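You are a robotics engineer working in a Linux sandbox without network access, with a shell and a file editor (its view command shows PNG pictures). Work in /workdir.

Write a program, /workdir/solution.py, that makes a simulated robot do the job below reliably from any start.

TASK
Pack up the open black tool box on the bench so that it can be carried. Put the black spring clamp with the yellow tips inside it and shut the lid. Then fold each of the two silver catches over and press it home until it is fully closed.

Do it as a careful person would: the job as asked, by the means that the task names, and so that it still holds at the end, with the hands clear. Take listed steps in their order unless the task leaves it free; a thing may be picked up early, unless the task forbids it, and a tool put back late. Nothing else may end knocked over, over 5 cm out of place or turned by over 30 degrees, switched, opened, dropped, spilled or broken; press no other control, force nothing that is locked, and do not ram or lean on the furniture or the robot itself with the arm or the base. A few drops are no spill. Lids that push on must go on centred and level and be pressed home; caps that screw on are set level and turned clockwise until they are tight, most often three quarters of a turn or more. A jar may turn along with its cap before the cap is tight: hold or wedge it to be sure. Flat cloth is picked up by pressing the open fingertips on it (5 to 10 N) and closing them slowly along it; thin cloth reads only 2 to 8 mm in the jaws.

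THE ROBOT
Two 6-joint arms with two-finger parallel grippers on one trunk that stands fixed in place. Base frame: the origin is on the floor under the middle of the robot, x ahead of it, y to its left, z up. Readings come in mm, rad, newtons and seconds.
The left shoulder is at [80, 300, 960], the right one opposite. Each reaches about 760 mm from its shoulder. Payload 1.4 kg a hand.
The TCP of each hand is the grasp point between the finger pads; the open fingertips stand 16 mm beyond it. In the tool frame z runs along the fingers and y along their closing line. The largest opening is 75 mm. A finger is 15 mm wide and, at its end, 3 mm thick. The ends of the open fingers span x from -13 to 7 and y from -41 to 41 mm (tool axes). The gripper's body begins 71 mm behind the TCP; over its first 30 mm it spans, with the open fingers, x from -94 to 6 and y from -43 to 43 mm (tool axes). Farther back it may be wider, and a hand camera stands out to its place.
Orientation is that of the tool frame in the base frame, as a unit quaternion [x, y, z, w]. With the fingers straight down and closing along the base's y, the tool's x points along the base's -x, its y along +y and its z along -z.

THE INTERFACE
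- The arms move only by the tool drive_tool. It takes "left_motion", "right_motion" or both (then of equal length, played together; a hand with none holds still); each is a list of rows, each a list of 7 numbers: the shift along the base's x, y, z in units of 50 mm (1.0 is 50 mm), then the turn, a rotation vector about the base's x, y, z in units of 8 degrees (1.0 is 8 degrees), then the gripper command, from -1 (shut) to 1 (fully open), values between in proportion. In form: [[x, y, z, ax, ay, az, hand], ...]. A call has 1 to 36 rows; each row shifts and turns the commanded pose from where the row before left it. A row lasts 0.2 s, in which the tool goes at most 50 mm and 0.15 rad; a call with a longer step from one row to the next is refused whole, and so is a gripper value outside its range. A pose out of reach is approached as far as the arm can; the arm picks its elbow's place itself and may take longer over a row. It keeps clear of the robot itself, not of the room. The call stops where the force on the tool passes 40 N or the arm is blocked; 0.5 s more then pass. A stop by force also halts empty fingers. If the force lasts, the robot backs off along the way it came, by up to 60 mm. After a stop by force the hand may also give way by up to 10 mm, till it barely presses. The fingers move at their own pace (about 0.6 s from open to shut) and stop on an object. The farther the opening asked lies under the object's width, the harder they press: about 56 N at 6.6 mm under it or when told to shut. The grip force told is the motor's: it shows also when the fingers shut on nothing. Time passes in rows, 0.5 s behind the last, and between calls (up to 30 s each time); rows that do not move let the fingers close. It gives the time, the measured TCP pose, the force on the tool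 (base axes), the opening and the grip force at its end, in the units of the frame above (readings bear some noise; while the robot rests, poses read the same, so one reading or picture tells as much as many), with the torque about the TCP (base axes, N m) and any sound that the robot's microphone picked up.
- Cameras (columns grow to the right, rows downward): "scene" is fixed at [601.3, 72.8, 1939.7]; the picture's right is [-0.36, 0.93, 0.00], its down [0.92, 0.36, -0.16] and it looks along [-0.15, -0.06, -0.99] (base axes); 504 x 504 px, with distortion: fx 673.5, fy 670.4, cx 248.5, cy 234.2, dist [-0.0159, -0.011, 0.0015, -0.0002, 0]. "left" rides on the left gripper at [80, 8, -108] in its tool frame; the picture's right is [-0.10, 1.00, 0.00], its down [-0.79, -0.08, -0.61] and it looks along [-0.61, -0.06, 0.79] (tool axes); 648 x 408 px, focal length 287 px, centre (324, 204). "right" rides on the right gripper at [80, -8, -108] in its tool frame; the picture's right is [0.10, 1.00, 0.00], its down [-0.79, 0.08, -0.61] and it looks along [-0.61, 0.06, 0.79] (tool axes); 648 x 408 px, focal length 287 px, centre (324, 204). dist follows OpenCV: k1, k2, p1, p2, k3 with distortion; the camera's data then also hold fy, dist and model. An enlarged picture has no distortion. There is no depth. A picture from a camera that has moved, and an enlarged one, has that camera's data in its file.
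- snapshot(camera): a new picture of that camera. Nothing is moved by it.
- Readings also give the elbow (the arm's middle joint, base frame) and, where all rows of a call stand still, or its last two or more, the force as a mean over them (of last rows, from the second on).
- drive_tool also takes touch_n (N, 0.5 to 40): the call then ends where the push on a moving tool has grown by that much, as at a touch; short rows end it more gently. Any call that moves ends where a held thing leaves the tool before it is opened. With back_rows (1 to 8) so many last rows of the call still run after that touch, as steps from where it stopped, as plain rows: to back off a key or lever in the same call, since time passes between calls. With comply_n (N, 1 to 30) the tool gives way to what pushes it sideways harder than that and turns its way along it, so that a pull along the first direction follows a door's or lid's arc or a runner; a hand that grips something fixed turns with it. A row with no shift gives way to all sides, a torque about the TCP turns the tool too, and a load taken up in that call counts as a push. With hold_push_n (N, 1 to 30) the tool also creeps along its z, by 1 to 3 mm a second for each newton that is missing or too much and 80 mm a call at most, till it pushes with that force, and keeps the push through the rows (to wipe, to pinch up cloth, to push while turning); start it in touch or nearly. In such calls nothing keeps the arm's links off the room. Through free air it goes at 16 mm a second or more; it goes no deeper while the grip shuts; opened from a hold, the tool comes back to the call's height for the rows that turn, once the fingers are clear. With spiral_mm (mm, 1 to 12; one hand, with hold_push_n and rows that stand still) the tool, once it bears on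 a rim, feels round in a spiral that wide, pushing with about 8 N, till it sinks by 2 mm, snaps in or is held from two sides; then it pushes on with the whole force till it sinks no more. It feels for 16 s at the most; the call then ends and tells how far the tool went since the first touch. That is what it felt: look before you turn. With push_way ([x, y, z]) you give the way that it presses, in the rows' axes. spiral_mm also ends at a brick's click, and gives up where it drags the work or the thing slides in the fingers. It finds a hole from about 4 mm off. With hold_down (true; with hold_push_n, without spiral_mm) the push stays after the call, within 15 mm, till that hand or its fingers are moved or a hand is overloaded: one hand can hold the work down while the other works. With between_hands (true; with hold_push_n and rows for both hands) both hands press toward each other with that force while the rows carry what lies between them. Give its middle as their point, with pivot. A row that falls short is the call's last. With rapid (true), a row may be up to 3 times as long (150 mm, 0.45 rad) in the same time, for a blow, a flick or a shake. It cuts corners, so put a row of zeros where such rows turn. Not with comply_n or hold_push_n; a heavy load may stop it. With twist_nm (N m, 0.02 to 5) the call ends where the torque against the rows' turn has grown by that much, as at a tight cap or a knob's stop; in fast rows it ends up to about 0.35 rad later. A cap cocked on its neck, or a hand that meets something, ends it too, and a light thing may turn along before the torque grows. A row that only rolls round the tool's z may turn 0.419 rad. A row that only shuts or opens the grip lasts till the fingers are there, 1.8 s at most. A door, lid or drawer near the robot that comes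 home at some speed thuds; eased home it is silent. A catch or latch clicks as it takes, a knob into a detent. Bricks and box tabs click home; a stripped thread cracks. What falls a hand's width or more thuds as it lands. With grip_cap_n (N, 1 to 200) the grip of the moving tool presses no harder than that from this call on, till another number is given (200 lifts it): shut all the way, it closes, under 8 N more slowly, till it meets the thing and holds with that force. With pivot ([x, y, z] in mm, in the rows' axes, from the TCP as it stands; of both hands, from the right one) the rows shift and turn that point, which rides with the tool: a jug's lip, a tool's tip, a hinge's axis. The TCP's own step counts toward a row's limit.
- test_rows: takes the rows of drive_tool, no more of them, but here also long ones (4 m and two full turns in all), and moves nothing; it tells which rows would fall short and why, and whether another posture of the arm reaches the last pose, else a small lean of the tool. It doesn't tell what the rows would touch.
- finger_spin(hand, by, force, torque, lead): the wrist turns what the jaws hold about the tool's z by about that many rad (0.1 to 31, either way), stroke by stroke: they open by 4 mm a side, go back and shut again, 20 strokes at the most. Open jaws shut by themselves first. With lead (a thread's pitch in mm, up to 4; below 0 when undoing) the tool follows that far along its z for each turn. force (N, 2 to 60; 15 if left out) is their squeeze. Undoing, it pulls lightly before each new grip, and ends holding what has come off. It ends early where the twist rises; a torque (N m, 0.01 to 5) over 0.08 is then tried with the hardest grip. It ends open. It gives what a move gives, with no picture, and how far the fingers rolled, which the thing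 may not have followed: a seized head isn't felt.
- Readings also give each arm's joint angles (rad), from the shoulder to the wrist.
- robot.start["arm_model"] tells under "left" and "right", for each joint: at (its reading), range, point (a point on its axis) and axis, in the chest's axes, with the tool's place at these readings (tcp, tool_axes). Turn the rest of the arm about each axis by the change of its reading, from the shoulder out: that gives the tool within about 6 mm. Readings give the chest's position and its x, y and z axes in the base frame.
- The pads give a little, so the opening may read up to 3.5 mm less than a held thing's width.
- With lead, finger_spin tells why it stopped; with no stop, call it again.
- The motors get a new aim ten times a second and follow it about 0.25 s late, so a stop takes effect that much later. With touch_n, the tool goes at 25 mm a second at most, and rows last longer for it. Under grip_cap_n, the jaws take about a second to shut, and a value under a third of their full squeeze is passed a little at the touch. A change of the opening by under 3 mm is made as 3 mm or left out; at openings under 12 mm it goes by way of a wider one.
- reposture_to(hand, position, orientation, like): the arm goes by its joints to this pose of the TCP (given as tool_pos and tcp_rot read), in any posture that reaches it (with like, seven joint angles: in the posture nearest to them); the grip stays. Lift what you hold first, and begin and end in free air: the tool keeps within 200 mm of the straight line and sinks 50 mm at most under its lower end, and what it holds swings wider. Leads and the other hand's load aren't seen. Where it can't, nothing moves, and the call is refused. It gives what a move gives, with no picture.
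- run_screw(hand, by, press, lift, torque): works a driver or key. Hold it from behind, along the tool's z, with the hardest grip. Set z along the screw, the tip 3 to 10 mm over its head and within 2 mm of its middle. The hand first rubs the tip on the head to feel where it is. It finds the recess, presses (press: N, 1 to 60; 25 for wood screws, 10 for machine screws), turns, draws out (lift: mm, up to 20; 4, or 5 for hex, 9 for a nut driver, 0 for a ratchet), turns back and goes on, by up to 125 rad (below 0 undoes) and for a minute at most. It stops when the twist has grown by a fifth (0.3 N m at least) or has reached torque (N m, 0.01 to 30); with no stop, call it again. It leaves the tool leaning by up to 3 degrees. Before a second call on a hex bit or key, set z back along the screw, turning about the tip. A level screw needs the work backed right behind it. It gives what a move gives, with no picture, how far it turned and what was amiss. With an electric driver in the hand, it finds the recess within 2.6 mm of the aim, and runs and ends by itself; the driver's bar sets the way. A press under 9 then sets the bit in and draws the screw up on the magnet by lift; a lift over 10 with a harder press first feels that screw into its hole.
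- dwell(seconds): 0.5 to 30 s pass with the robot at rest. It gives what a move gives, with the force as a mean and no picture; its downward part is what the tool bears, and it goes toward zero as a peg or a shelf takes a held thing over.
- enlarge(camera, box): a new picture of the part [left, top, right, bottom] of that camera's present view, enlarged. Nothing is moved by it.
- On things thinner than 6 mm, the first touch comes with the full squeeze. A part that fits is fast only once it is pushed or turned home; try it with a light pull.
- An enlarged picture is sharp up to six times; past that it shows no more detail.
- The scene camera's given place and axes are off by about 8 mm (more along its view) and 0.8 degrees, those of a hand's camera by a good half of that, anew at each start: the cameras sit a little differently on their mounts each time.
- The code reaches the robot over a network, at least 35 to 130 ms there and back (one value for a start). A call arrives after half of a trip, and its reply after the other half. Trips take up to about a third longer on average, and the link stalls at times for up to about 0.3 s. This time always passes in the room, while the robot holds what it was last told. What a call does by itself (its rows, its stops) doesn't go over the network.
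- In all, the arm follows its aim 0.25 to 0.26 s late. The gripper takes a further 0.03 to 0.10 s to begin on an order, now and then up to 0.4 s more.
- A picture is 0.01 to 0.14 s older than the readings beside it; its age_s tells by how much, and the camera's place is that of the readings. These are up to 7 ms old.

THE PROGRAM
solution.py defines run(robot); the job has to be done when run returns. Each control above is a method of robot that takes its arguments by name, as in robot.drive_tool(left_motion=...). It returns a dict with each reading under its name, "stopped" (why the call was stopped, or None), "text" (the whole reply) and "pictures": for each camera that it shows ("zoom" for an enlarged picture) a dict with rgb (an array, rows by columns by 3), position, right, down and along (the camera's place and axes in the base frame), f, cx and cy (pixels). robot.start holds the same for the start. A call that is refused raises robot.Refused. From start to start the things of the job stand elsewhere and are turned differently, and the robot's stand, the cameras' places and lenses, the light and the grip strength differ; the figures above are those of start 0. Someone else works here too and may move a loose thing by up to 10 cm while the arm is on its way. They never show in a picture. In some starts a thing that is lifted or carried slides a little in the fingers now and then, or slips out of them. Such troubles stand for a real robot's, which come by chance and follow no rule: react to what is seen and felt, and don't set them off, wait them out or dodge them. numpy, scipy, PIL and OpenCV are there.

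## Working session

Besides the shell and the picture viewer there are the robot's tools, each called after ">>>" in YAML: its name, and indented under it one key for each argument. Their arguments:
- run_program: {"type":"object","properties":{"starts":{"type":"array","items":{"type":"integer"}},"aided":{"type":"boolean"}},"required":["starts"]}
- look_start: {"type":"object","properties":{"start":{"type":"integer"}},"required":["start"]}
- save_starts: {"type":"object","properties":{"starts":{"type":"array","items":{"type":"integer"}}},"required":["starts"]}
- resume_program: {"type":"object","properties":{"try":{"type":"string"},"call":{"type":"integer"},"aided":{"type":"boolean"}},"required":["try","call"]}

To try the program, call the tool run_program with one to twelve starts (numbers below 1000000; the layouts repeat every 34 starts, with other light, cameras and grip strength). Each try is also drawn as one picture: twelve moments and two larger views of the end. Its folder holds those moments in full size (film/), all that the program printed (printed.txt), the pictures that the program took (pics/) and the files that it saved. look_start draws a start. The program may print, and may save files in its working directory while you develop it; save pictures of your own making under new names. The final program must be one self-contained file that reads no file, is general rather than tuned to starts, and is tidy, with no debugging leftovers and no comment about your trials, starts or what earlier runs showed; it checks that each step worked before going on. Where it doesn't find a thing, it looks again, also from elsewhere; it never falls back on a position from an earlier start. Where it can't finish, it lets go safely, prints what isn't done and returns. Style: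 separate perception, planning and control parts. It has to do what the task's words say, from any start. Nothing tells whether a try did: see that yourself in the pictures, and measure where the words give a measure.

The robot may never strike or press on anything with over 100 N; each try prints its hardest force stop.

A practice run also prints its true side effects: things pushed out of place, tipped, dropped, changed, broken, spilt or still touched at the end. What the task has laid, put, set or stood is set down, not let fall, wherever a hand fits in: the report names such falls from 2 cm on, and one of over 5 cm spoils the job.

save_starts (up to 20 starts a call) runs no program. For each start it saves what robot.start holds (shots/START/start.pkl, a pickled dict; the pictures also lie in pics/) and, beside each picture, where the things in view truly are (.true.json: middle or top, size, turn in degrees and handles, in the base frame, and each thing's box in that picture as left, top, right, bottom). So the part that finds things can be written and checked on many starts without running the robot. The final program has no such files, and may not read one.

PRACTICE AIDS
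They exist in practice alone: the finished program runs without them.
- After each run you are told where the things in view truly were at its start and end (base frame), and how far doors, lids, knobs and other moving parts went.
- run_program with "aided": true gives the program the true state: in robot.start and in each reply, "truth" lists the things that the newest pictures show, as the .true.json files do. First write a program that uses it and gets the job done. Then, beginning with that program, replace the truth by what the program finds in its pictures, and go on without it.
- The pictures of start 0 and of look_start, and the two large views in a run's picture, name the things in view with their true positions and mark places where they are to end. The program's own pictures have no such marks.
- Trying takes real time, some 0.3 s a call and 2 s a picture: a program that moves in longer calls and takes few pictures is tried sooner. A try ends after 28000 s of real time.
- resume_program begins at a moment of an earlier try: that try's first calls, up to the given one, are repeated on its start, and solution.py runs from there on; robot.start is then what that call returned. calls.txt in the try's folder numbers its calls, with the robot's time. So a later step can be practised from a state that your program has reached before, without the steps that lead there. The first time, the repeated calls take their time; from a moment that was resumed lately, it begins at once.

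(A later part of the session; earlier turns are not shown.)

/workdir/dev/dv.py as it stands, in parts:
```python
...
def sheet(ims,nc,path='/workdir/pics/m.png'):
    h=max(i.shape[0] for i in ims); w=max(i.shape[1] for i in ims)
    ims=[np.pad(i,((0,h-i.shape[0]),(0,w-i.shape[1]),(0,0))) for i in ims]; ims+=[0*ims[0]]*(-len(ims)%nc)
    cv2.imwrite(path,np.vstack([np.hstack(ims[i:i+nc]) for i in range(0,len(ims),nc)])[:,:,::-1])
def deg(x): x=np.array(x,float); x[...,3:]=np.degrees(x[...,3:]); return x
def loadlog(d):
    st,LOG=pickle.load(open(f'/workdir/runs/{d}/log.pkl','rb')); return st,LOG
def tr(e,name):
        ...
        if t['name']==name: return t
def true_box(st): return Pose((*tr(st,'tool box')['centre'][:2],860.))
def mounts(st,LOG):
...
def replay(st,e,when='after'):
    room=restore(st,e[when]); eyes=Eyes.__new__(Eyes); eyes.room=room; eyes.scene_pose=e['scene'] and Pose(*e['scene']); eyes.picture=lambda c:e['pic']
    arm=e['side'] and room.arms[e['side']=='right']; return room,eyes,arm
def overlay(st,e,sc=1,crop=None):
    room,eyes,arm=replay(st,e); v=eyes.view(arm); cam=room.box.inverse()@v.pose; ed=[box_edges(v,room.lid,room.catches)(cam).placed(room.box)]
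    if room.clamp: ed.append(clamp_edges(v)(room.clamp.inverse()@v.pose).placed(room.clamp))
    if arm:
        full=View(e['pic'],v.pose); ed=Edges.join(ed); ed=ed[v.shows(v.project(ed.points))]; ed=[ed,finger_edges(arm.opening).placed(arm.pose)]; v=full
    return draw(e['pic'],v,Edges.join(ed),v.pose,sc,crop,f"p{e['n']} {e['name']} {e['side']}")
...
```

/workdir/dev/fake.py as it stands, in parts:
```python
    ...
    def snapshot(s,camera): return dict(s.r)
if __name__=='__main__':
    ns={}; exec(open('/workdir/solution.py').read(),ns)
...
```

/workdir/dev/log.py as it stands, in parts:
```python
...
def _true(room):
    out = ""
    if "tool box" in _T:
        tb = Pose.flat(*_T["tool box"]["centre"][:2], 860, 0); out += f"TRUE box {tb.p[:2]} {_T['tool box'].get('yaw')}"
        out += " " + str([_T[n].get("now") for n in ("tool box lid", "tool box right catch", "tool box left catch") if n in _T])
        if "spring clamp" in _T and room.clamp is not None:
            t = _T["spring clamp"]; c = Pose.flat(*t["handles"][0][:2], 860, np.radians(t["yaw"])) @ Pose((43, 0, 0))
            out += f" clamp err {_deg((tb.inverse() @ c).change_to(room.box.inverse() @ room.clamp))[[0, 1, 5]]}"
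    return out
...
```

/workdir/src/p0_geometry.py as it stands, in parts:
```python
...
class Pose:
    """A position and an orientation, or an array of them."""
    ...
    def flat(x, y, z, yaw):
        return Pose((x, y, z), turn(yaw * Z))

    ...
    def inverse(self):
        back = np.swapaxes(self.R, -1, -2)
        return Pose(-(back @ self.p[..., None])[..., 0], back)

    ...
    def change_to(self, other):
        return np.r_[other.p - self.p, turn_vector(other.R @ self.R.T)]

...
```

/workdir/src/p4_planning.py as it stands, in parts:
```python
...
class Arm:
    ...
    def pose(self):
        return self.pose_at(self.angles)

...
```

View /workdir/pics/m.png

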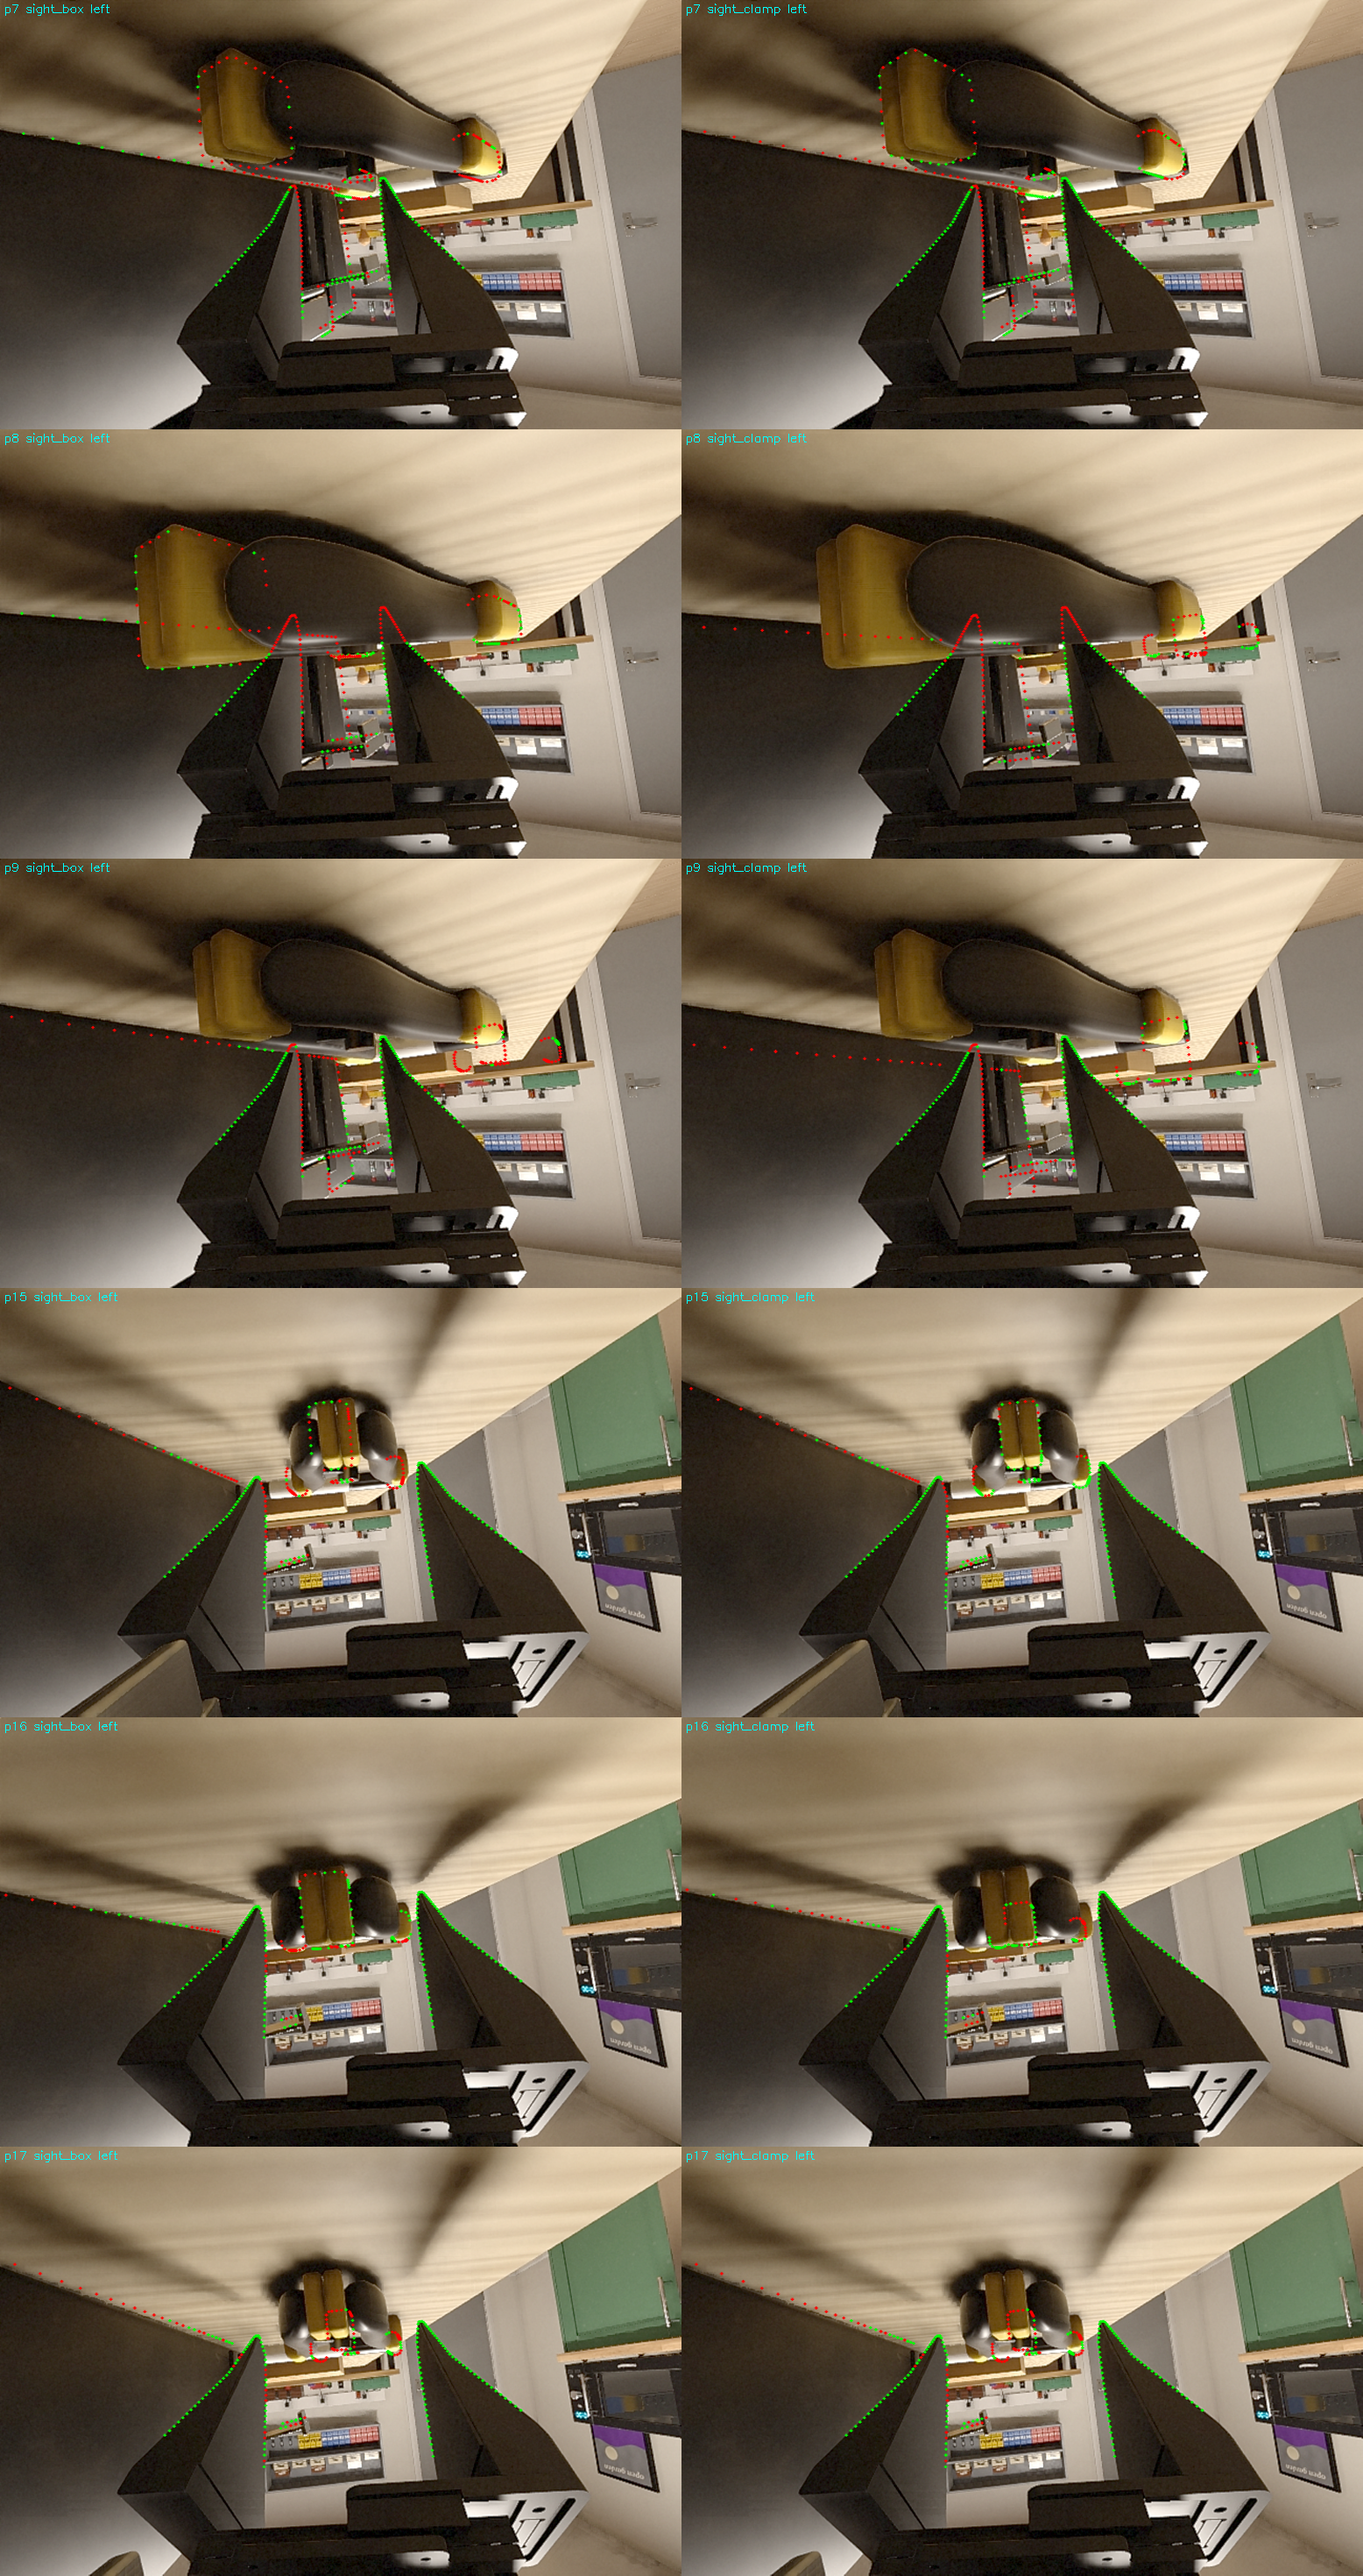

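```bash
cd /workdir; cp -r src src_bak_0410; nproc; for s in 16 17 18; do echo == $s; cut -c1-200 runs/026_start$s/dbg.txt | sed 's/TRUE box.*100.0\]//' | grep -v "sight_box left -> False" | sed -n '9,/shut_lid/p' | head -70; done
```

```text
2
== 16
  [5/p2] watch_box  -> 0.0 [(0.83, 411), (0.83, 411)]   0.3s
  [6/p3] sight_box left -> True lid 105.0 [(0.85, 256)] hand+=[-15.6   7.7  -8.7  -1.4   2.1   1.7]  0.2s
  [7/p4] find_clamp  -> True [(0.82, 108), (0.81, 108), (0.46, 110)]   clamp err [ 0.1 -0.3  0.5] 2.0s
[7] take_clamp
[7] reach_for_clamp
    grasp site [ 30. -23.] lean -20 tilt 24 clamp [ 13.6 194.    0. ] -159 litter 10
    [8] grip l 32 -> 32.2
    [9] follow l at [-41. 218.  99.] err [-0.9  0.6 -0.1] 0.6d F [-2.  0.  0.] w 32 
  [10/p5] sight_box left -> True lid 105.0 [(0.78, 116)] hand+=[ 8.4 -4.5  3.   0.3 -0.6 -0.2]  clamp err [ 0.1 -0.3  0.5] 0.1s
  [10/p5] sight_clamp left -> True [(0.78, 116), (0.7, 56), (0.7, 56)] hand+=[ 8.4 -4.5  3.   0.3 -0.6 -0.2]  clamp err [ 3.  -3.6  1.9] 0.8s
    [11] follow l at [-29. 209.  48.] err [ 0.8  1.4 -1.1] 0.3d F [-4.  1.  2.] w 32 
  [12/p6] sight_box left -> True lid 105.0 [(0.66, 120)] hand+=[-1.7  1.8  1.7 -0.2  0.3 -0.1]  clamp err [41.5  5.5 39.9] 0.1s
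  [12/p6] sight_clamp left -> True [(0.66, 120), (0.67, 93), (0.62, 92)] hand+=[-1.7  1.8  6.5 -0.2  0.4 -0.1]  clamp err [ 3.7 -1.8 -0.4] 0.9s
    [13] follow l at [-37. 215.  99.] err [ 0.7 -0.  -3.7] 0.4d F [ 0.  0. -2.] w 32 
    grasp site [-41. -33.] lean 0 tilt 35 clamp [-21.2 183.4   0. ] 162 litter 10
    [14] grip l 46 -> 46.3
    [15] follow l at [ -0. 207.  89.] err [-0.4  0.4 -0.2] 0.2d F [ 9. -3.  1.] w 46 
  [16/p7] sight_clamp left -> True [(0.83, 57), (0.71, 55), (0.69, 55)] hand+=[ 0.   0.  -3.9  0.1 -0.2 -0. ]  clamp err [ 6.  -2.9 -0.2] 0.9s
    [17] follow l at [ 15. 203.  43.] err [ 0.  -0.1  2. ] 0.3d F [-0.  0.  2.] w 46 
  [18/p8] sight_clamp left -> True [(0.45, 78), (0.59, 59), (0.36, 76)] hand+=[ 0.   0.   8.8 -0.1 -0.3  0. ]  clamp err [29.  -2.6 -1.7] 0.9s
    [19] follow l at [  4. 205.  95.] err [ 0.5 -0.6 -3.5] 0.6d F [ 1.  1. -1.] w 46 
    grasp site [23.  0.] lean 0 tilt 35 clamp [  4.1 182.7   0. ] 160 litter 10
    [20] grip l 75 -> 74.9
    [21] follow l at [-44. 198.  90.] err [ 0.4 -1.8  0.4] 0.4d F [ 8. -2.  1.] w 75 
  [22/p9] sight_box left -> True lid 105.0 [(0.75, 160)] hand+=[ -5.2   4.1 -10.   -0.    1.5  -0.3]  clamp err [29.  -2.6 -1.7] 0.1s
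  [22/p9] sight_clamp left -> True [(0.75, 160), (0.67, 85), (0.51, 95)] hand+=[-5.2  4.1 -8.3 -0.1  1.4 -0.3]  clamp err [-0.6 -1.2 -0.3] 1.0s
    grasp site [-41. -33.] lean 0 tilt 35 clamp [-25.5 184.1   0. ] 162 litter 10
    [23] grip l 46 -> 46.0
    [24] follow l at [ -5. 207.  90.] err [-1.  -0.2  0.8] 0.3d F [-8.  2. -2.] w 46 
  [25/p10] sight_clamp left -> True [(0.83, 63), (0.68, 65), (0.68, 65)] hand+=[ 0.   0.   0.3 -0.1 -0.1  0. ]  clamp err [ 0.2  3.3 -0.1] 1.0s
    [26] follow l at [  9. 211.  45.] err [0.4 1.5 3.8] 0.3d F [ 0. -1.  1.] w 46 
  [27/p11] sight_clamp left -> True [(0.55, 60), (0.39, 77), (0.31, 87)] hand+=[ 0.   0.  -0.5 -0.  -0.1  0. ]  clamp err [-0.4  3.8 -0.5] 1.0s
    [28] follow l at [ 24. 207.  18.] err [-0.3  0.   0.1] 0.2d F [-11.   2.   0.] w 46 touch
  [29/p12] sight_clamp left -> True [(0.46, 79), (0.29, 114), (0.56, 58)] hand+=[ 0.   0.   2.3 -0.  -0.1 -0. ]  clamp err [16.5 -3.2  3. ] 1.0s
    [30] follow l at [  8. 209.  41.] err [-0.3 -1.3 -2.6] 0.2d F [ 7. -1. -1.] w 46 
  [31/p13] sight_clamp left -> False [(0.35, 87), (0.43, 70), (0.41, 71)] hand+=[0. 0. 0. 0. 0. 0.]  clamp err [16.5 -3.2  3. ] 1.0s
  raised in reach_for_clamp: Mishap('the clamp is no longer where it was')
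  raised in take_clamp: Mishap('the clamp is no longer where it was')
  raised in stow_clamp: Mishap('the clamp is no longer where it was')
[31] draw_back
    [32] follow l at [ -8. 213.  85.] err [ 0.   1.2 -2.8] 0.3d F [ 2.  0. -3.] w 46 touch
[32] stow_clamp
[32] find_clamp
[32] take_bearings left
    [33] follow l at [-101.  362.  236.] err [-0.4  0.9 -0.5] 0.6d F [ 2. -0. -0.] w 46 
  [34/p14] watch_box  -> 0.0 [(0.84, 411), (0.84, 411)]   clamp err [16.5 -3.2  3. ] 0.3s
  [35/p15] sight_box left -> True lid 105.0 [(0.88, 219)] hand+=[ -1.7  -3.4 -10.8  -0.1  -0.3   0.6]  clamp err [16.5 -3.2  3. ] 0.2s
  [36/p16] find_clamp  -> True [(0.86, 121), (0.89, 106), (0.89, 106)]   clamp err [ 0.6  1.3 -0.6] 2.0s
[36] take_clamp
[36] reach_for_clamp
    grasp site [-40. -33.] lean -4 tilt 35 clamp [-24.3 186.6   0. ] 161 litter 0
    [37] grip l 46 -> 46.0
    [38] follow l at [ -2. 212.  95.] err [ 1.4 -0.5  3.8] 0.7d F [-8.  3. -4.] w 46 
  [39/p17] sight_clamp left -> True [(0.86, 67), (0.67, 68), (0.66, 66)] hand+=[ 0.   0.   7.7 -0.1  0.   0. ]  clamp err [-2.3 -3.5  0.3] 0.9s
    [40] follow l at [  4. 206.  40.] err [-1.2  0.3 -2.9] 0.5d F [-3.  1.  0.] w 46 
  [41/p18] sight_clamp left -> True [(0.61, 59), (0.44, 75), (0.28, 108)] hand+=[ 0.   0.   1.6  0.  -0.1 -0. ]  clamp err [-3.  -2.7  0.2] 1.0s
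    [42] follow l at [ 19. 202.  20.] err [-1.4 -0.3 -0. ] 0.2d F [-6.  2. -0.] w 46 touch
  [43/p19] sight_clamp left -> True [(0.52, 76), (0.47, 78), (0.48, 74)] hand+=[ 0.   0.  -0.7  0.  -0.5 -0. ]  clamp err [ 7.6 -7.6  2.8] 0.9s
    [44] follow l at [  4. 206.  40.] err [-0.3  0.3 -2.1] 0.4d F [ 6. -2. -1.] w 46 
  [45/p20] sight_clamp left -> True [(0.6, 62), (0.39, 87), (0.46, 73)] hand+=[0.  0.  1.5 0.  0.3 0. ]  clamp err [ 2.3 -3.5  1.2] 0.8s
    [46] follow l at [ 28. 200.  24.] err [ 2.4 -1.7  4.4] 0.8d F [-0.  0.  1.] w 46 touch
  [47/p21] sight_clamp left -> True [(0.61, 53), (0.31, 102), (0.44, 71)] hand+=[ 0.   0.   0.2 -0.   0.   0. ]  clamp err [ 1.1 -3.1  0.8] 0.8s
    [48] follow l at [ 28. 202.  21.] err [ 3.  -0.2  5.5] 0.7d F [ 3. -0.  4.] w 46 touch
    [49] grip l 29 -> 29.1
    [50] grip l 0 -> 14.0
    [51] follow l at [ 26. 234.  86.] err [-2.   0.2 -6.5] 0.9d F [ 4. -2. -1.] w 14 
[51] lay_clamp
  [52/p22] held_pose left -> [-1.4 -5.2  3.7  4.4  1.3  0.2] [(0.49, 73)] hand+=[0. 0. 0. 0. 0. 0.]  0.1s
    [53] follow l at [ 56. 230. 163.] err [ 1.6  0.5 -0.1] 0.5d F [-7.  2. -6.] w 14 
    [54] follow l at [  9. 122. 198.] err [-0.2 -0.8 -2.4] 1.0d F [-1.  2. -4.] w 14 
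== 17
  [5/p2] watch_box  -> 0.0 [(0.84, 411), (0.84, 411)]   0.3s
  [6/p3] sight_box left -> True lid 105.0 [(0.9, 246)] hand+=[  8.9   0.2 -10.6  -2.    2.1   0.1]  0.1s
  [7/p4] find_clamp  -> True [(0.78, 110), (0.81, 79), (0.44, 110)]   clamp err [ 0.9 -1.2 -0.3] 2.0s
[7] take_clamp
[7] reach_for_clamp
    grasp site [-49.  35.] lean -8 tilt 11 clamp [-31.9 187.3   0. ] 30 litter 0
    [8] grip l 46 -> 45.9
    [9] follow l at [-92. 204. 100.] err [-0.9  1.2 -0.2] 0.4d F [-6. -1. -2.] w 46 
  [10/p5] sight_box left -> True lid 105.0 [(0.8, 157)] hand+=[-0.6  4.3 11.1 -0.   0.8 -1.1]  clamp err [ 0.9 -1.2 -0.3] 0.1s
  [10/p5] sight_clamp left -> True [(0.8, 157), (0.78, 70), (0.78, 70)] hand+=[-0.6  4.3 11.4  0.   0.7 -1.1]  clamp err [ 0.8 -2.  -0.5] 1.0s
    [11] follow l at [-89. 198.  54.] err [2.9 0.2 4.8] 1.0d F [ 1. -0.  1.] w 46 
  [12/p6] sight_clamp left -> False [(0.66, 90), (0.39, 101), (0.73, 45)] hand+=[0. 0. 0. 0. 0. 0.]  clamp err [ 0.8 -2.  -0.5] 1.0s
  raised in reach_for_clamp: Mishap('the clamp is no longer where it was')
  raised in take_clamp: Mishap('the clamp is no longer where it was')
  raised in stow_clamp: Mishap('the clamp is no longer where it was')
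[12] draw_back
    [13] follow l at [-90. 233.  86.] err [-1.6 -0.9 -2.6] 0.2d F [-7. -1. -2.] w 46 touch
[13] stow_clamp
[13] find_clamp
[13] take_bearings left
    [14] follow l at [-120.  357.  226.] err [-0.4 -0.1 -1.3] 0.3d F [ 0. -1. -1.] w 46 
  [15/p7] watch_box  -> 0.0 [(0.84, 411), (0.83, 411)]   clamp err [ 0.8 -2.  -0.5] 0.3s
  [16/p8] sight_box left -> True lid 105.0 [(0.91, 240)] hand+=[ 1.3 -5.5 -9.6 -0.2 -0.1  0.4]  clamp err [ 0.8 -2.  -0.5] 0.1s
  [17/p9] find_clamp  -> True [(0.75, 110), (0.8, 79), (0.44, 110)]   clamp err [ 0.8 -1.2 -0.2] 1.9s
[17] take_clamp
[17] reach_for_clamp
    grasp site [-29.  26.] lean -4 tilt 15 clamp [-31.9 187.3   0. ] 30 litter 0
    [18] grip l 40 -> 39.9
    [19] follow l at [-80. 195.  98.] err [ 2.6 -1.3 -0.5] 0.7d F [2. 0. 1.] w 40 
  [20/p10] sight_box left -> True lid 105.0 [(0.73, 105)] hand+=[-0.2  4.1  3.6  0.5  0.  -0.4]  clamp err [ 0.8 -1.2 -0.2] 0.1s
  [20/p10] sight_clamp left -> True [(0.73, 105), (0.77, 78), (0.76, 79)] hand+=[-0.2  4.1  2.9  0.6  0.  -0.4]  clamp err [ 1.3 -3.8 -0.4] 0.9s
    [21] follow l at [-77. 194.  47.] err [-0.3  0.6 -0.1] 0.2d F [-0.  0.  1.] w 40 
  [22/p11] sight_clamp left -> True [(0.68, 99), (0.67, 99), (0.79, 68)] hand+=[ 0.   0.   4.1 -0.3  0.1  0. ]  clamp err [ 5.9 -1.8 -0.6] 0.9s
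    [23] follow l at [-66. 195.  19.] err [-1.4 -0.4 -1.1] 0.3d F [-2.  0.  2.] w 40 touch
  [24/p12] sight_clamp left -> True [(0.67, 98), (0.67, 98), (0.66, 97)] hand+=[ 0.   0.  -0.7  0.2 -0.1 -0. ]  clamp err [ 5.2 -0.4 -0.7] 0.9s
    [25] follow l at [-66. 195.  18.] err [-0.9 -1.7  2.7] 0.1d F [-3.  0.  2.] w 40 touch
    [26] grip l 22 -> 21.9
    [27] grip l 0 -> 15.3
    [28] follow l at [-70. 286.  84.] err [-4.3 -0.2 -6.2] 1.7d F [-2. -0. -2.] w 15 
[28] lay_clamp
  [29/p13] held_pose left -> [ 2.6 -1.4 -3.5  1.4 -0.4  2.7] [(0.72, 73)] hand+=[0. 0. 0. 0. 0. 0.]  0.1s
    [30] follow l at [-75. 286.  92.] err [-1.6  1.1 -1.7] 0.5d F [ 4. -1. -2.] w 15 
    [31] follow l at [-56. 145. 207.] err [-2.2  1.6  1. ] 0.6d F [ 4. -1.  1.] w 15 
    [32] follow l at [-77. -16. 197.] err [-0.4 -0.6 -2.5] 1.6d F [ 4. -1.  1.] w 15 
  [33/p14] held_pose left -> [ 2.1  2.3 -1.2 -2.6  7.7 -0.8] [(0.75, 82)] hand+=[0. 0. 0. 0. 0. 0.]  0.1s
    [34] follow l at [-54.  10. 190.] err [ 2.2  0.7 -4.6] 1.2d F [ 4. -4.  4.] w 15 
    [35] follow l at [-19.   4. 188.] err [-2.   0.8  2.2] 0.6d F [ 3. -2.  0.] w 15 
  [36/p15] held_pose left -> [ 0.8  0.7  3.1  0.3  4.  -0.9] [(0.66, 87)] hand+=[0. 0. 0. 0. 0. 0.]  0.1s
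    [37] follow l at [-17.   4. 172.] err [ -0.    0.4 -13.7] 2.1d F [ 8. -5.  2.] w 15 
  [38/p16] held_pose left -> [ 0.9  0.2  3.7  1.4  2.1 -1.3] [(0.62, 89)] hand+=[0. 0. 0. 0. 0. 0.]  0.1s
  [39/p17] watch_box  -> 0.0 [(0.84, 361), (0.84, 361)]   0.3s
[39] set_clamp_down
    [40] follow l at [-19.   3.  41.] err [-1.9 -0.2  5.5] 0.8d F [-7.  4. -2.] w 15 
    [41] follow l at [-14.   1.  28.] err [ 3.5 -2.5 11. ] 2.2d F [ 7. -4.  6.] w 15 touch
    [42] grip l 37 -> 37.2
    [43] follow l at [-14.   2. 190.] err [ 2.8 -1.6  5. ] 1.4d F [ 8. -4.  4.] w 37 
[43] stow_clamp
[43] find_clamp
[43] take_bearings left
    [44] follow l at [-120.  356.  233.] err [-0.3 -1.7  5.5] 1.3d F [5. 4. 5.] w 37 
  [45/p18] watch_box  -> 0.0 [(0.84, 411), (0.84, 411)]   0.3s
  [46/p19] sight_box left -> True lid 105.0 [(0.92, 269)] hand+=[ 0.5 -2.1 -4.6 -0.4  0.1  0.2]  0.1s
  [47/p20] find_clamp  -> True [(0.84, 110), (0.52, 112), (0.45, 111)]   clamp err [ 1.4  1.1 -0. ] 1.9s
[47] shut_lid
== 18
  [5/p2] watch_box  -> 0.0 [(0.85, 365), (0.85, 365)]   0.3s
  [6/p3] sight_box left -> True lid 105.0 [(0.94, 219)] hand+=[ -3.7 -11.1  -0.   -2.9   1.1   1.6]  0.2s
  [7/p4] find_clamp  -> True [(0.95, 111), (0.95, 111), (0.92, 111)]   clamp err [-1.7  0.6  0. ] 2.0s
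[7] take_clamp
[7] reach_for_clamp
    grasp site [-72.  41.] lean -16 tilt 26 clamp [ 28.9 188.6   0. ] 8 litter 22
    [8] grip l 42 -> 42.1
    [9] follow l at [-66. 233.  99.] err [0.6 0.  0.1] 0.4d F [-11.   2.  -3.] w 42 
  [10/p5] sight_box left -> True lid 105.0 [(0.85, 100)] hand+=[ 2.7  0.8  1.7 -0.5  0.6 -0.6]  clamp err [-1.7  0.6  0. ] 0.1s
  [10/p5] sight_clamp left -> True [(0.76, 122), (0.76, 121), (0.76, 120)] hand+=[ 2.7  0.8 -0.  -0.6  0.7 -0.6]  clamp err [-3.9  0.1 -0.2] 1.0s
    [11] follow l at [-62. 227.  50.] err [-0.8 -0.1  0.9] 0.2d F [-1.  1.  2.] w 42 
  [12/p6] sight_clamp left -> True [(0.72, 115), (0.71, 115), (0.93, 73)] hand+=[ 0.   0.   0.3 -0.1 -0.1 -0. ]  clamp err [-3.1  0.6 -0.5] 1.0s
    [13] follow l at [-51. 222.  24.] err [-1.2  1.4 -0.6] 0.3d F [-7.  1.  0.] w 42 touch
  [14/p7] sight_clamp left -> True [(0.69, 103), (0.67, 105), (0.88, 48)] hand+=[ 0.   0.  -0.  -0.1 -0.1 -0. ]  clamp err [-1.2  0.6 -0.7] 0.9s
    [15] follow l at [-47. 220.  21.] err [-0.2 -0.   3. ] 0.3d F [-3.  0.  2.] w 42 touch
    [16] grip l 24 -> 24.1
    [17] grip l 0 -> 13.3
    [18] follow l at [-51. 249.  86.] err [-5.2  1.1 -7.2] 1.5d F [-8. -0. -3.] w 13 
[18] lay_clamp
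  [19/p8] held_pose left -> [-10.4   1.4  -4.4   3.3   7.8  -1. ] [(0.47, 55)] hand+=[0. 0. 0. 0. 0. 0.]  0.1s
   !! call 20 ['stopped in row 4 (left hand): the held thing left the tool; the commanded pose is now the measured one']
  raised in lay_clamp: Mishap('a move was cut short (stopped in row 4 (left hand): the held thing left the tool; the commanded pose is now the measured one)')
  raised in stow_clamp: Mishap('a move was cut short (stopped in row 4 (left hand): the held thing left the tool; the commanded pose is now the measured one)')
[20] draw_back
[20] stow_clamp
[20] find_clamp
[20] take_bearings left
    [21] follow l at [-99. 357. 228.] err [-0.1 -0.7 -1.5] 0.2d F [-0. -1. -1.] w 0 
  [22/p9] watch_box  -> 0.0 [(0.85, 365), (0.85, 365)]   0.3s
  [23/p10] sight_box left -> True lid 105.0 [(0.93, 269)] hand+=[-2.5 -1.  -0.1  0.8 -0.3  0.7]  0.2s
  [24/p11] find_clamp  -> True [(0.95, 111), (0.94, 111), (0.93, 111)]   clamp err [-1.6  1.3  0.7] 2.0s
[24] take_clamp
[24] reach_for_clamp
    grasp site [8. 0.] lean 0 tilt 42 clamp [  5.2 222.8   0. ] 7 litter 7
    [25] grip l 75 -> 74.9
    [26] follow l at [-19. 220.  87.] err [ 1.  -0.3  2.4] 0.4d F [-2.  1.  0.] w 75 
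  [27/p12] sight_clamp left -> True [(0.7, 75), (0.63, 76), (0.77, 61)] hand+=[ 0.   0.   0.6  0.1  0.6 -0. ]  clamp err [0.9 0.9 0.7] 0.9s
    [28] follow l at [ -4. 221.  39.] err [-0.8 -0.3  0. ] 0.3d F [-1.  0.  1.] w 75 
  [29/p13] sight_clamp left -> True [(0.65, 109), (0.63, 108), (0.4, 89)] hand+=[ 0.   0.  -0.7  0.3  0.7 -0. ]  clamp err [2.  4.5 0.9] 0.8s
    [30] follow l at [ 16. 226.  17.] err [-1.1 -0.5 -0.8] 0.5d F [-9.  2.  1.] w 75 touch
  [31/p14] sight_clamp left -> True [(0.58, 112), (0.59, 108), (0.28, 121)] hand+=[ 0.   0.  -0.6  0.2  0.1 -0. ]  clamp err [3.4 4.6 0.7] 0.8s
    [32] follow l at [ 19. 226.  16.] err [ 0.4 -1.2  2. ] 0.6d F [ 3. -1.  4.] w 75 touch
    [33] grip l 61 -> 60.8
    [34] grip l 0 -> 55.1
    [35] follow l at [ 16. 256.  75.] err [ -3.    0.1 -12.1] 1.4d F [ 8. -3. -2.] w 55 
[35] lay_clamp
  [36/p15] held_pose left -> [-0.3 -0.1 -2.6  0.8  0.7  0.6] [(0.59, 113)] hand+=[0. 0. 0. 0. 0. 0.]  0.1s
    [37] follow l at [ 34. 196. 162.] err [ 2.2  0.6 -2.1] 0.5d F [-3.  1. -4.] w 55 
    [38] follow l at [-11.  85. 190.] err [-2.   1.3 -1.9] 0.9d F [-7.  4. -7.] w 55 
    [39] follow l at [-28. -25. 193.] err [ 1.3 -1.9  1.4] 0.2d F [ 5. -2.  1.] w 55 
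  [40/p16] held_pose left -> [ 0.4  0.  -0.6 -0.4 -0.2 -0.2] [(0.63, 106)] hand+=[0. 0. 0. 0. 0. 0.]  0.1s
  [41/p17] watch_box  -> 0.0 [(0.85, 337), (0.85, 337)]   0.3s
[41] set_clamp_down
    [42] follow l at [-32. -21.  48.] err [-2.2  1.6  5.7] 0.5d F [1. 0. 1.] w 55 
    [43] follow l at [-31. -22.  28.] err [-1.2  0.7  5.1] 0.5d F [ 2. -1.  3.] w 55 touch
    [44] grip l 75 -> 74.9
    [45] follow l at [-26. -23. 199.] err [3.6 0.2 7.9] 1.4d F [10. -8.  4.] w 75 
[45] stow_clamp
[45] find_clamp
[45] take_bearings left
    [46] follow l at [-97. 357. 229.] err [ 1.3 -0.8 -0.5] 0.4d F [4. 1. 2.] w 75 
  [47/p18] watch_box  -> 0.0 [(0.85, 365), (0.85, 365)]   0.2s
  [48/p19] sight_box left -> True lid 105.0 [(0.95, 217)] hand+=[-0.4 -0.2  0.1  0.1 -1.2  0. ]  0.2s
  [49/p20] find_clamp  -> True [(0.87, 109), (0.45, 112), (0.46, 109)]   clamp err [ 0.9  0.  -0.4] 1.9s
[49] shut_lid
```

```bash
cd /workdir/dev && cat > ev.py <<'EOF'
# offline replay of logged clamp looks with the present source: ev.py name [run prefixes]
import sys,os
from dv import *
from multiprocessing import Pool
name=sys.argv[1]; pre=sys.argv[2:] or ['016','024','025','026']
def true_clamp(e,T):
    t=T.get('spring clamp'); b=T.get('tool box')
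    if not t or not b: return None
    return Pose.flat(*b['centre'][:2],860,0).inverse()@Pose.flat(*t['handles'][0][:2],860,np.radians(t['yaw']))@Pose((43,0,0))
def one(d):
    out=[]
    try: st,LOG=loadlog(d)
    except Exception: return out
    T={t['name']:t for t in st.get('truth') or []}
    for e in LOG:
        fresh={t['name']:t for t in e['truth'] or []}; T.update(fresh)
        if e['name']!=name: continue
        room,eyes,arm=replay(st,e,'before'); c0=room.clamp; tc=true_clamp(e,T)
        S=[]; 
        import builtins
        g=globals(); _l=locate
        t0=time.process_time()
        r=getattr(eyes,name)(*([arm] if arm else []))
        err=deg(tc.change_to(room.box.inverse()@room.clamp))[[0,1,5]] if r and tc else None
        e0=deg(tc.change_to(room.box.inverse()@c0))[[0,1,5]] if c0 and tc else None
        cam=(arm.pose@arm.mount).p[2]-860 if arm else 0
        out.append((d,e['n'],bool(r),err,e0,cam,'spring clamp' in fresh,getattr(eyes,'last',None),time.process_time()-t0))
    return out
if __name__=='__main__':
    runs=sorted(d for d in os.listdir('/workdir/runs') if d[:3] in pre)
    with Pool(2) as p: R=sum(p.map(one,runs),[])
    pickle.dump(R,open('/tmp/ev.pkl','wb'))
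    bad=0
    for d,n,r,err,e0,cam,fr,last,t in R:
        flag='' if r and err is not None and np.hypot(*err[:2])<10 and abs(err[2])<5 else 'MISS' if not r else 'BAD'
        if flag or os.environ.get('ALL'): print(d,n,flag,err,'prior',e0,'cam %.0f'%cam,fr,last)
    E=np.array([r[3] for r in R if r[2] and r[3] is not None]); print(len(R),'looks; found',len(E),'median',np.median(np.abs(E),0),'time',np.mean([r[-1] for r in R]))
EOF
export OMP_NUM_THREADS=1 OPENBLAS_NUM_THREADS=1; time python3 ev.py sight_clamp
```

```text
016_start14 6 MISS None prior [ 3.9 -1.6 -0.3] cam 132 True None
024_start14 7 BAD [ 2.6 -9.9 -2.3] prior [ 8.8 -2.5  2.8] cam 106 True None
024_start14 9 BAD [10.  -5.2  2.2] prior [ 6.7 -3.7  1.3] cam 106 True None
025_start11 7 BAD [-6.6  9.2 -0.6] prior [-1.3  4.8  0.2] cam 43 True None
025_start2 6 MISS None prior [-3.8 -3.5 -0.3] cam 130 True None
025_start4 6 BAD [ -23.5  -28.3 -177.1] prior [-53.9  -9.1  50.8] cam 133 True None
026_start16 8 BAD [29.  -2.6 -1.7] prior [ 6.  -2.9 -0.2] cam 93 True None
026_start16 12 BAD [14.9 -2.9  2.9] prior [-0.4  3.8 -0.5] cam 62 True None
026_start16 13 MISS None prior [16.5 -3.2  3. ] cam 83 True None
026_start16 19 BAD [ 7.5 -7.6  2.7] prior [-3.  -2.7  0.2] cam 60 True None
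026_start17 6 MISS None prior [ 0.8 -2.  -0.5] cam 167 True None
026_start19 8 BAD [160.8  46.   -1.8] prior [-5.1 -5.5 -0.2] cam 22 True None
026_start19 9 BAD [73.5 44.9 -3.4] prior [160.8  46.   -1.8] cam 26 True None
026_start19 10 MISS None prior [73.3 44.9 -3.4] cam 90 True None
026_start19 16 BAD [71.3  9.2  4. ] prior [-1.2  0.1  0.4] cam 27 True None
026_start19 17 MISS None prior [71.3  9.2  4. ] cam 43 True None
026_start19 23 BAD [85.5  9.4  3.6] prior [-0.9 -1.2  0.4] cam 27 True None
026_start19 24 MISS None prior [85.5  9.4  3.6] cam 44 True None
026_start19 30 BAD [87.5 11.3  5.1] prior [-0.3 -0.3  0.4] cam 28 True None
026_start19 31 MISS None prior [87.5 11.3  5.1] cam 45 True None
026_start19 37 BAD [83.5 12.2  6.3] prior [-1.2 -0.6  0.5] cam 28 True None
026_start19 38 MISS None prior [83.5 12.2  6.3] cam 45 True None
026_start22 7 BAD [10.7 -2.6  0.9] prior [ 1.6 -5.9  1.6] cam 108 True None
130 looks; found 121 median [1.8 2.9 0.7] time 0.9045365483923076
real	1m6.703s
user	1m58.972s
sys	0m1.708s
```

```bash
cd /workdir/dev && python3 -c "
from dv import *
ims=[]
for run,n in [('016_start14',6),('024_start14',7),('025_start2',6),('025_start4',6),('026_start16',8),('026_start16',12),('026_start17',6),('026_start22',7)]:
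    st,LOG=loadlog(run); ims+=[overlay(st,e,1.2) for e in LOG if e['n']==n and e['name']=='sight_clamp']
sheet(ims,2)"
```

```text
(no output)
```

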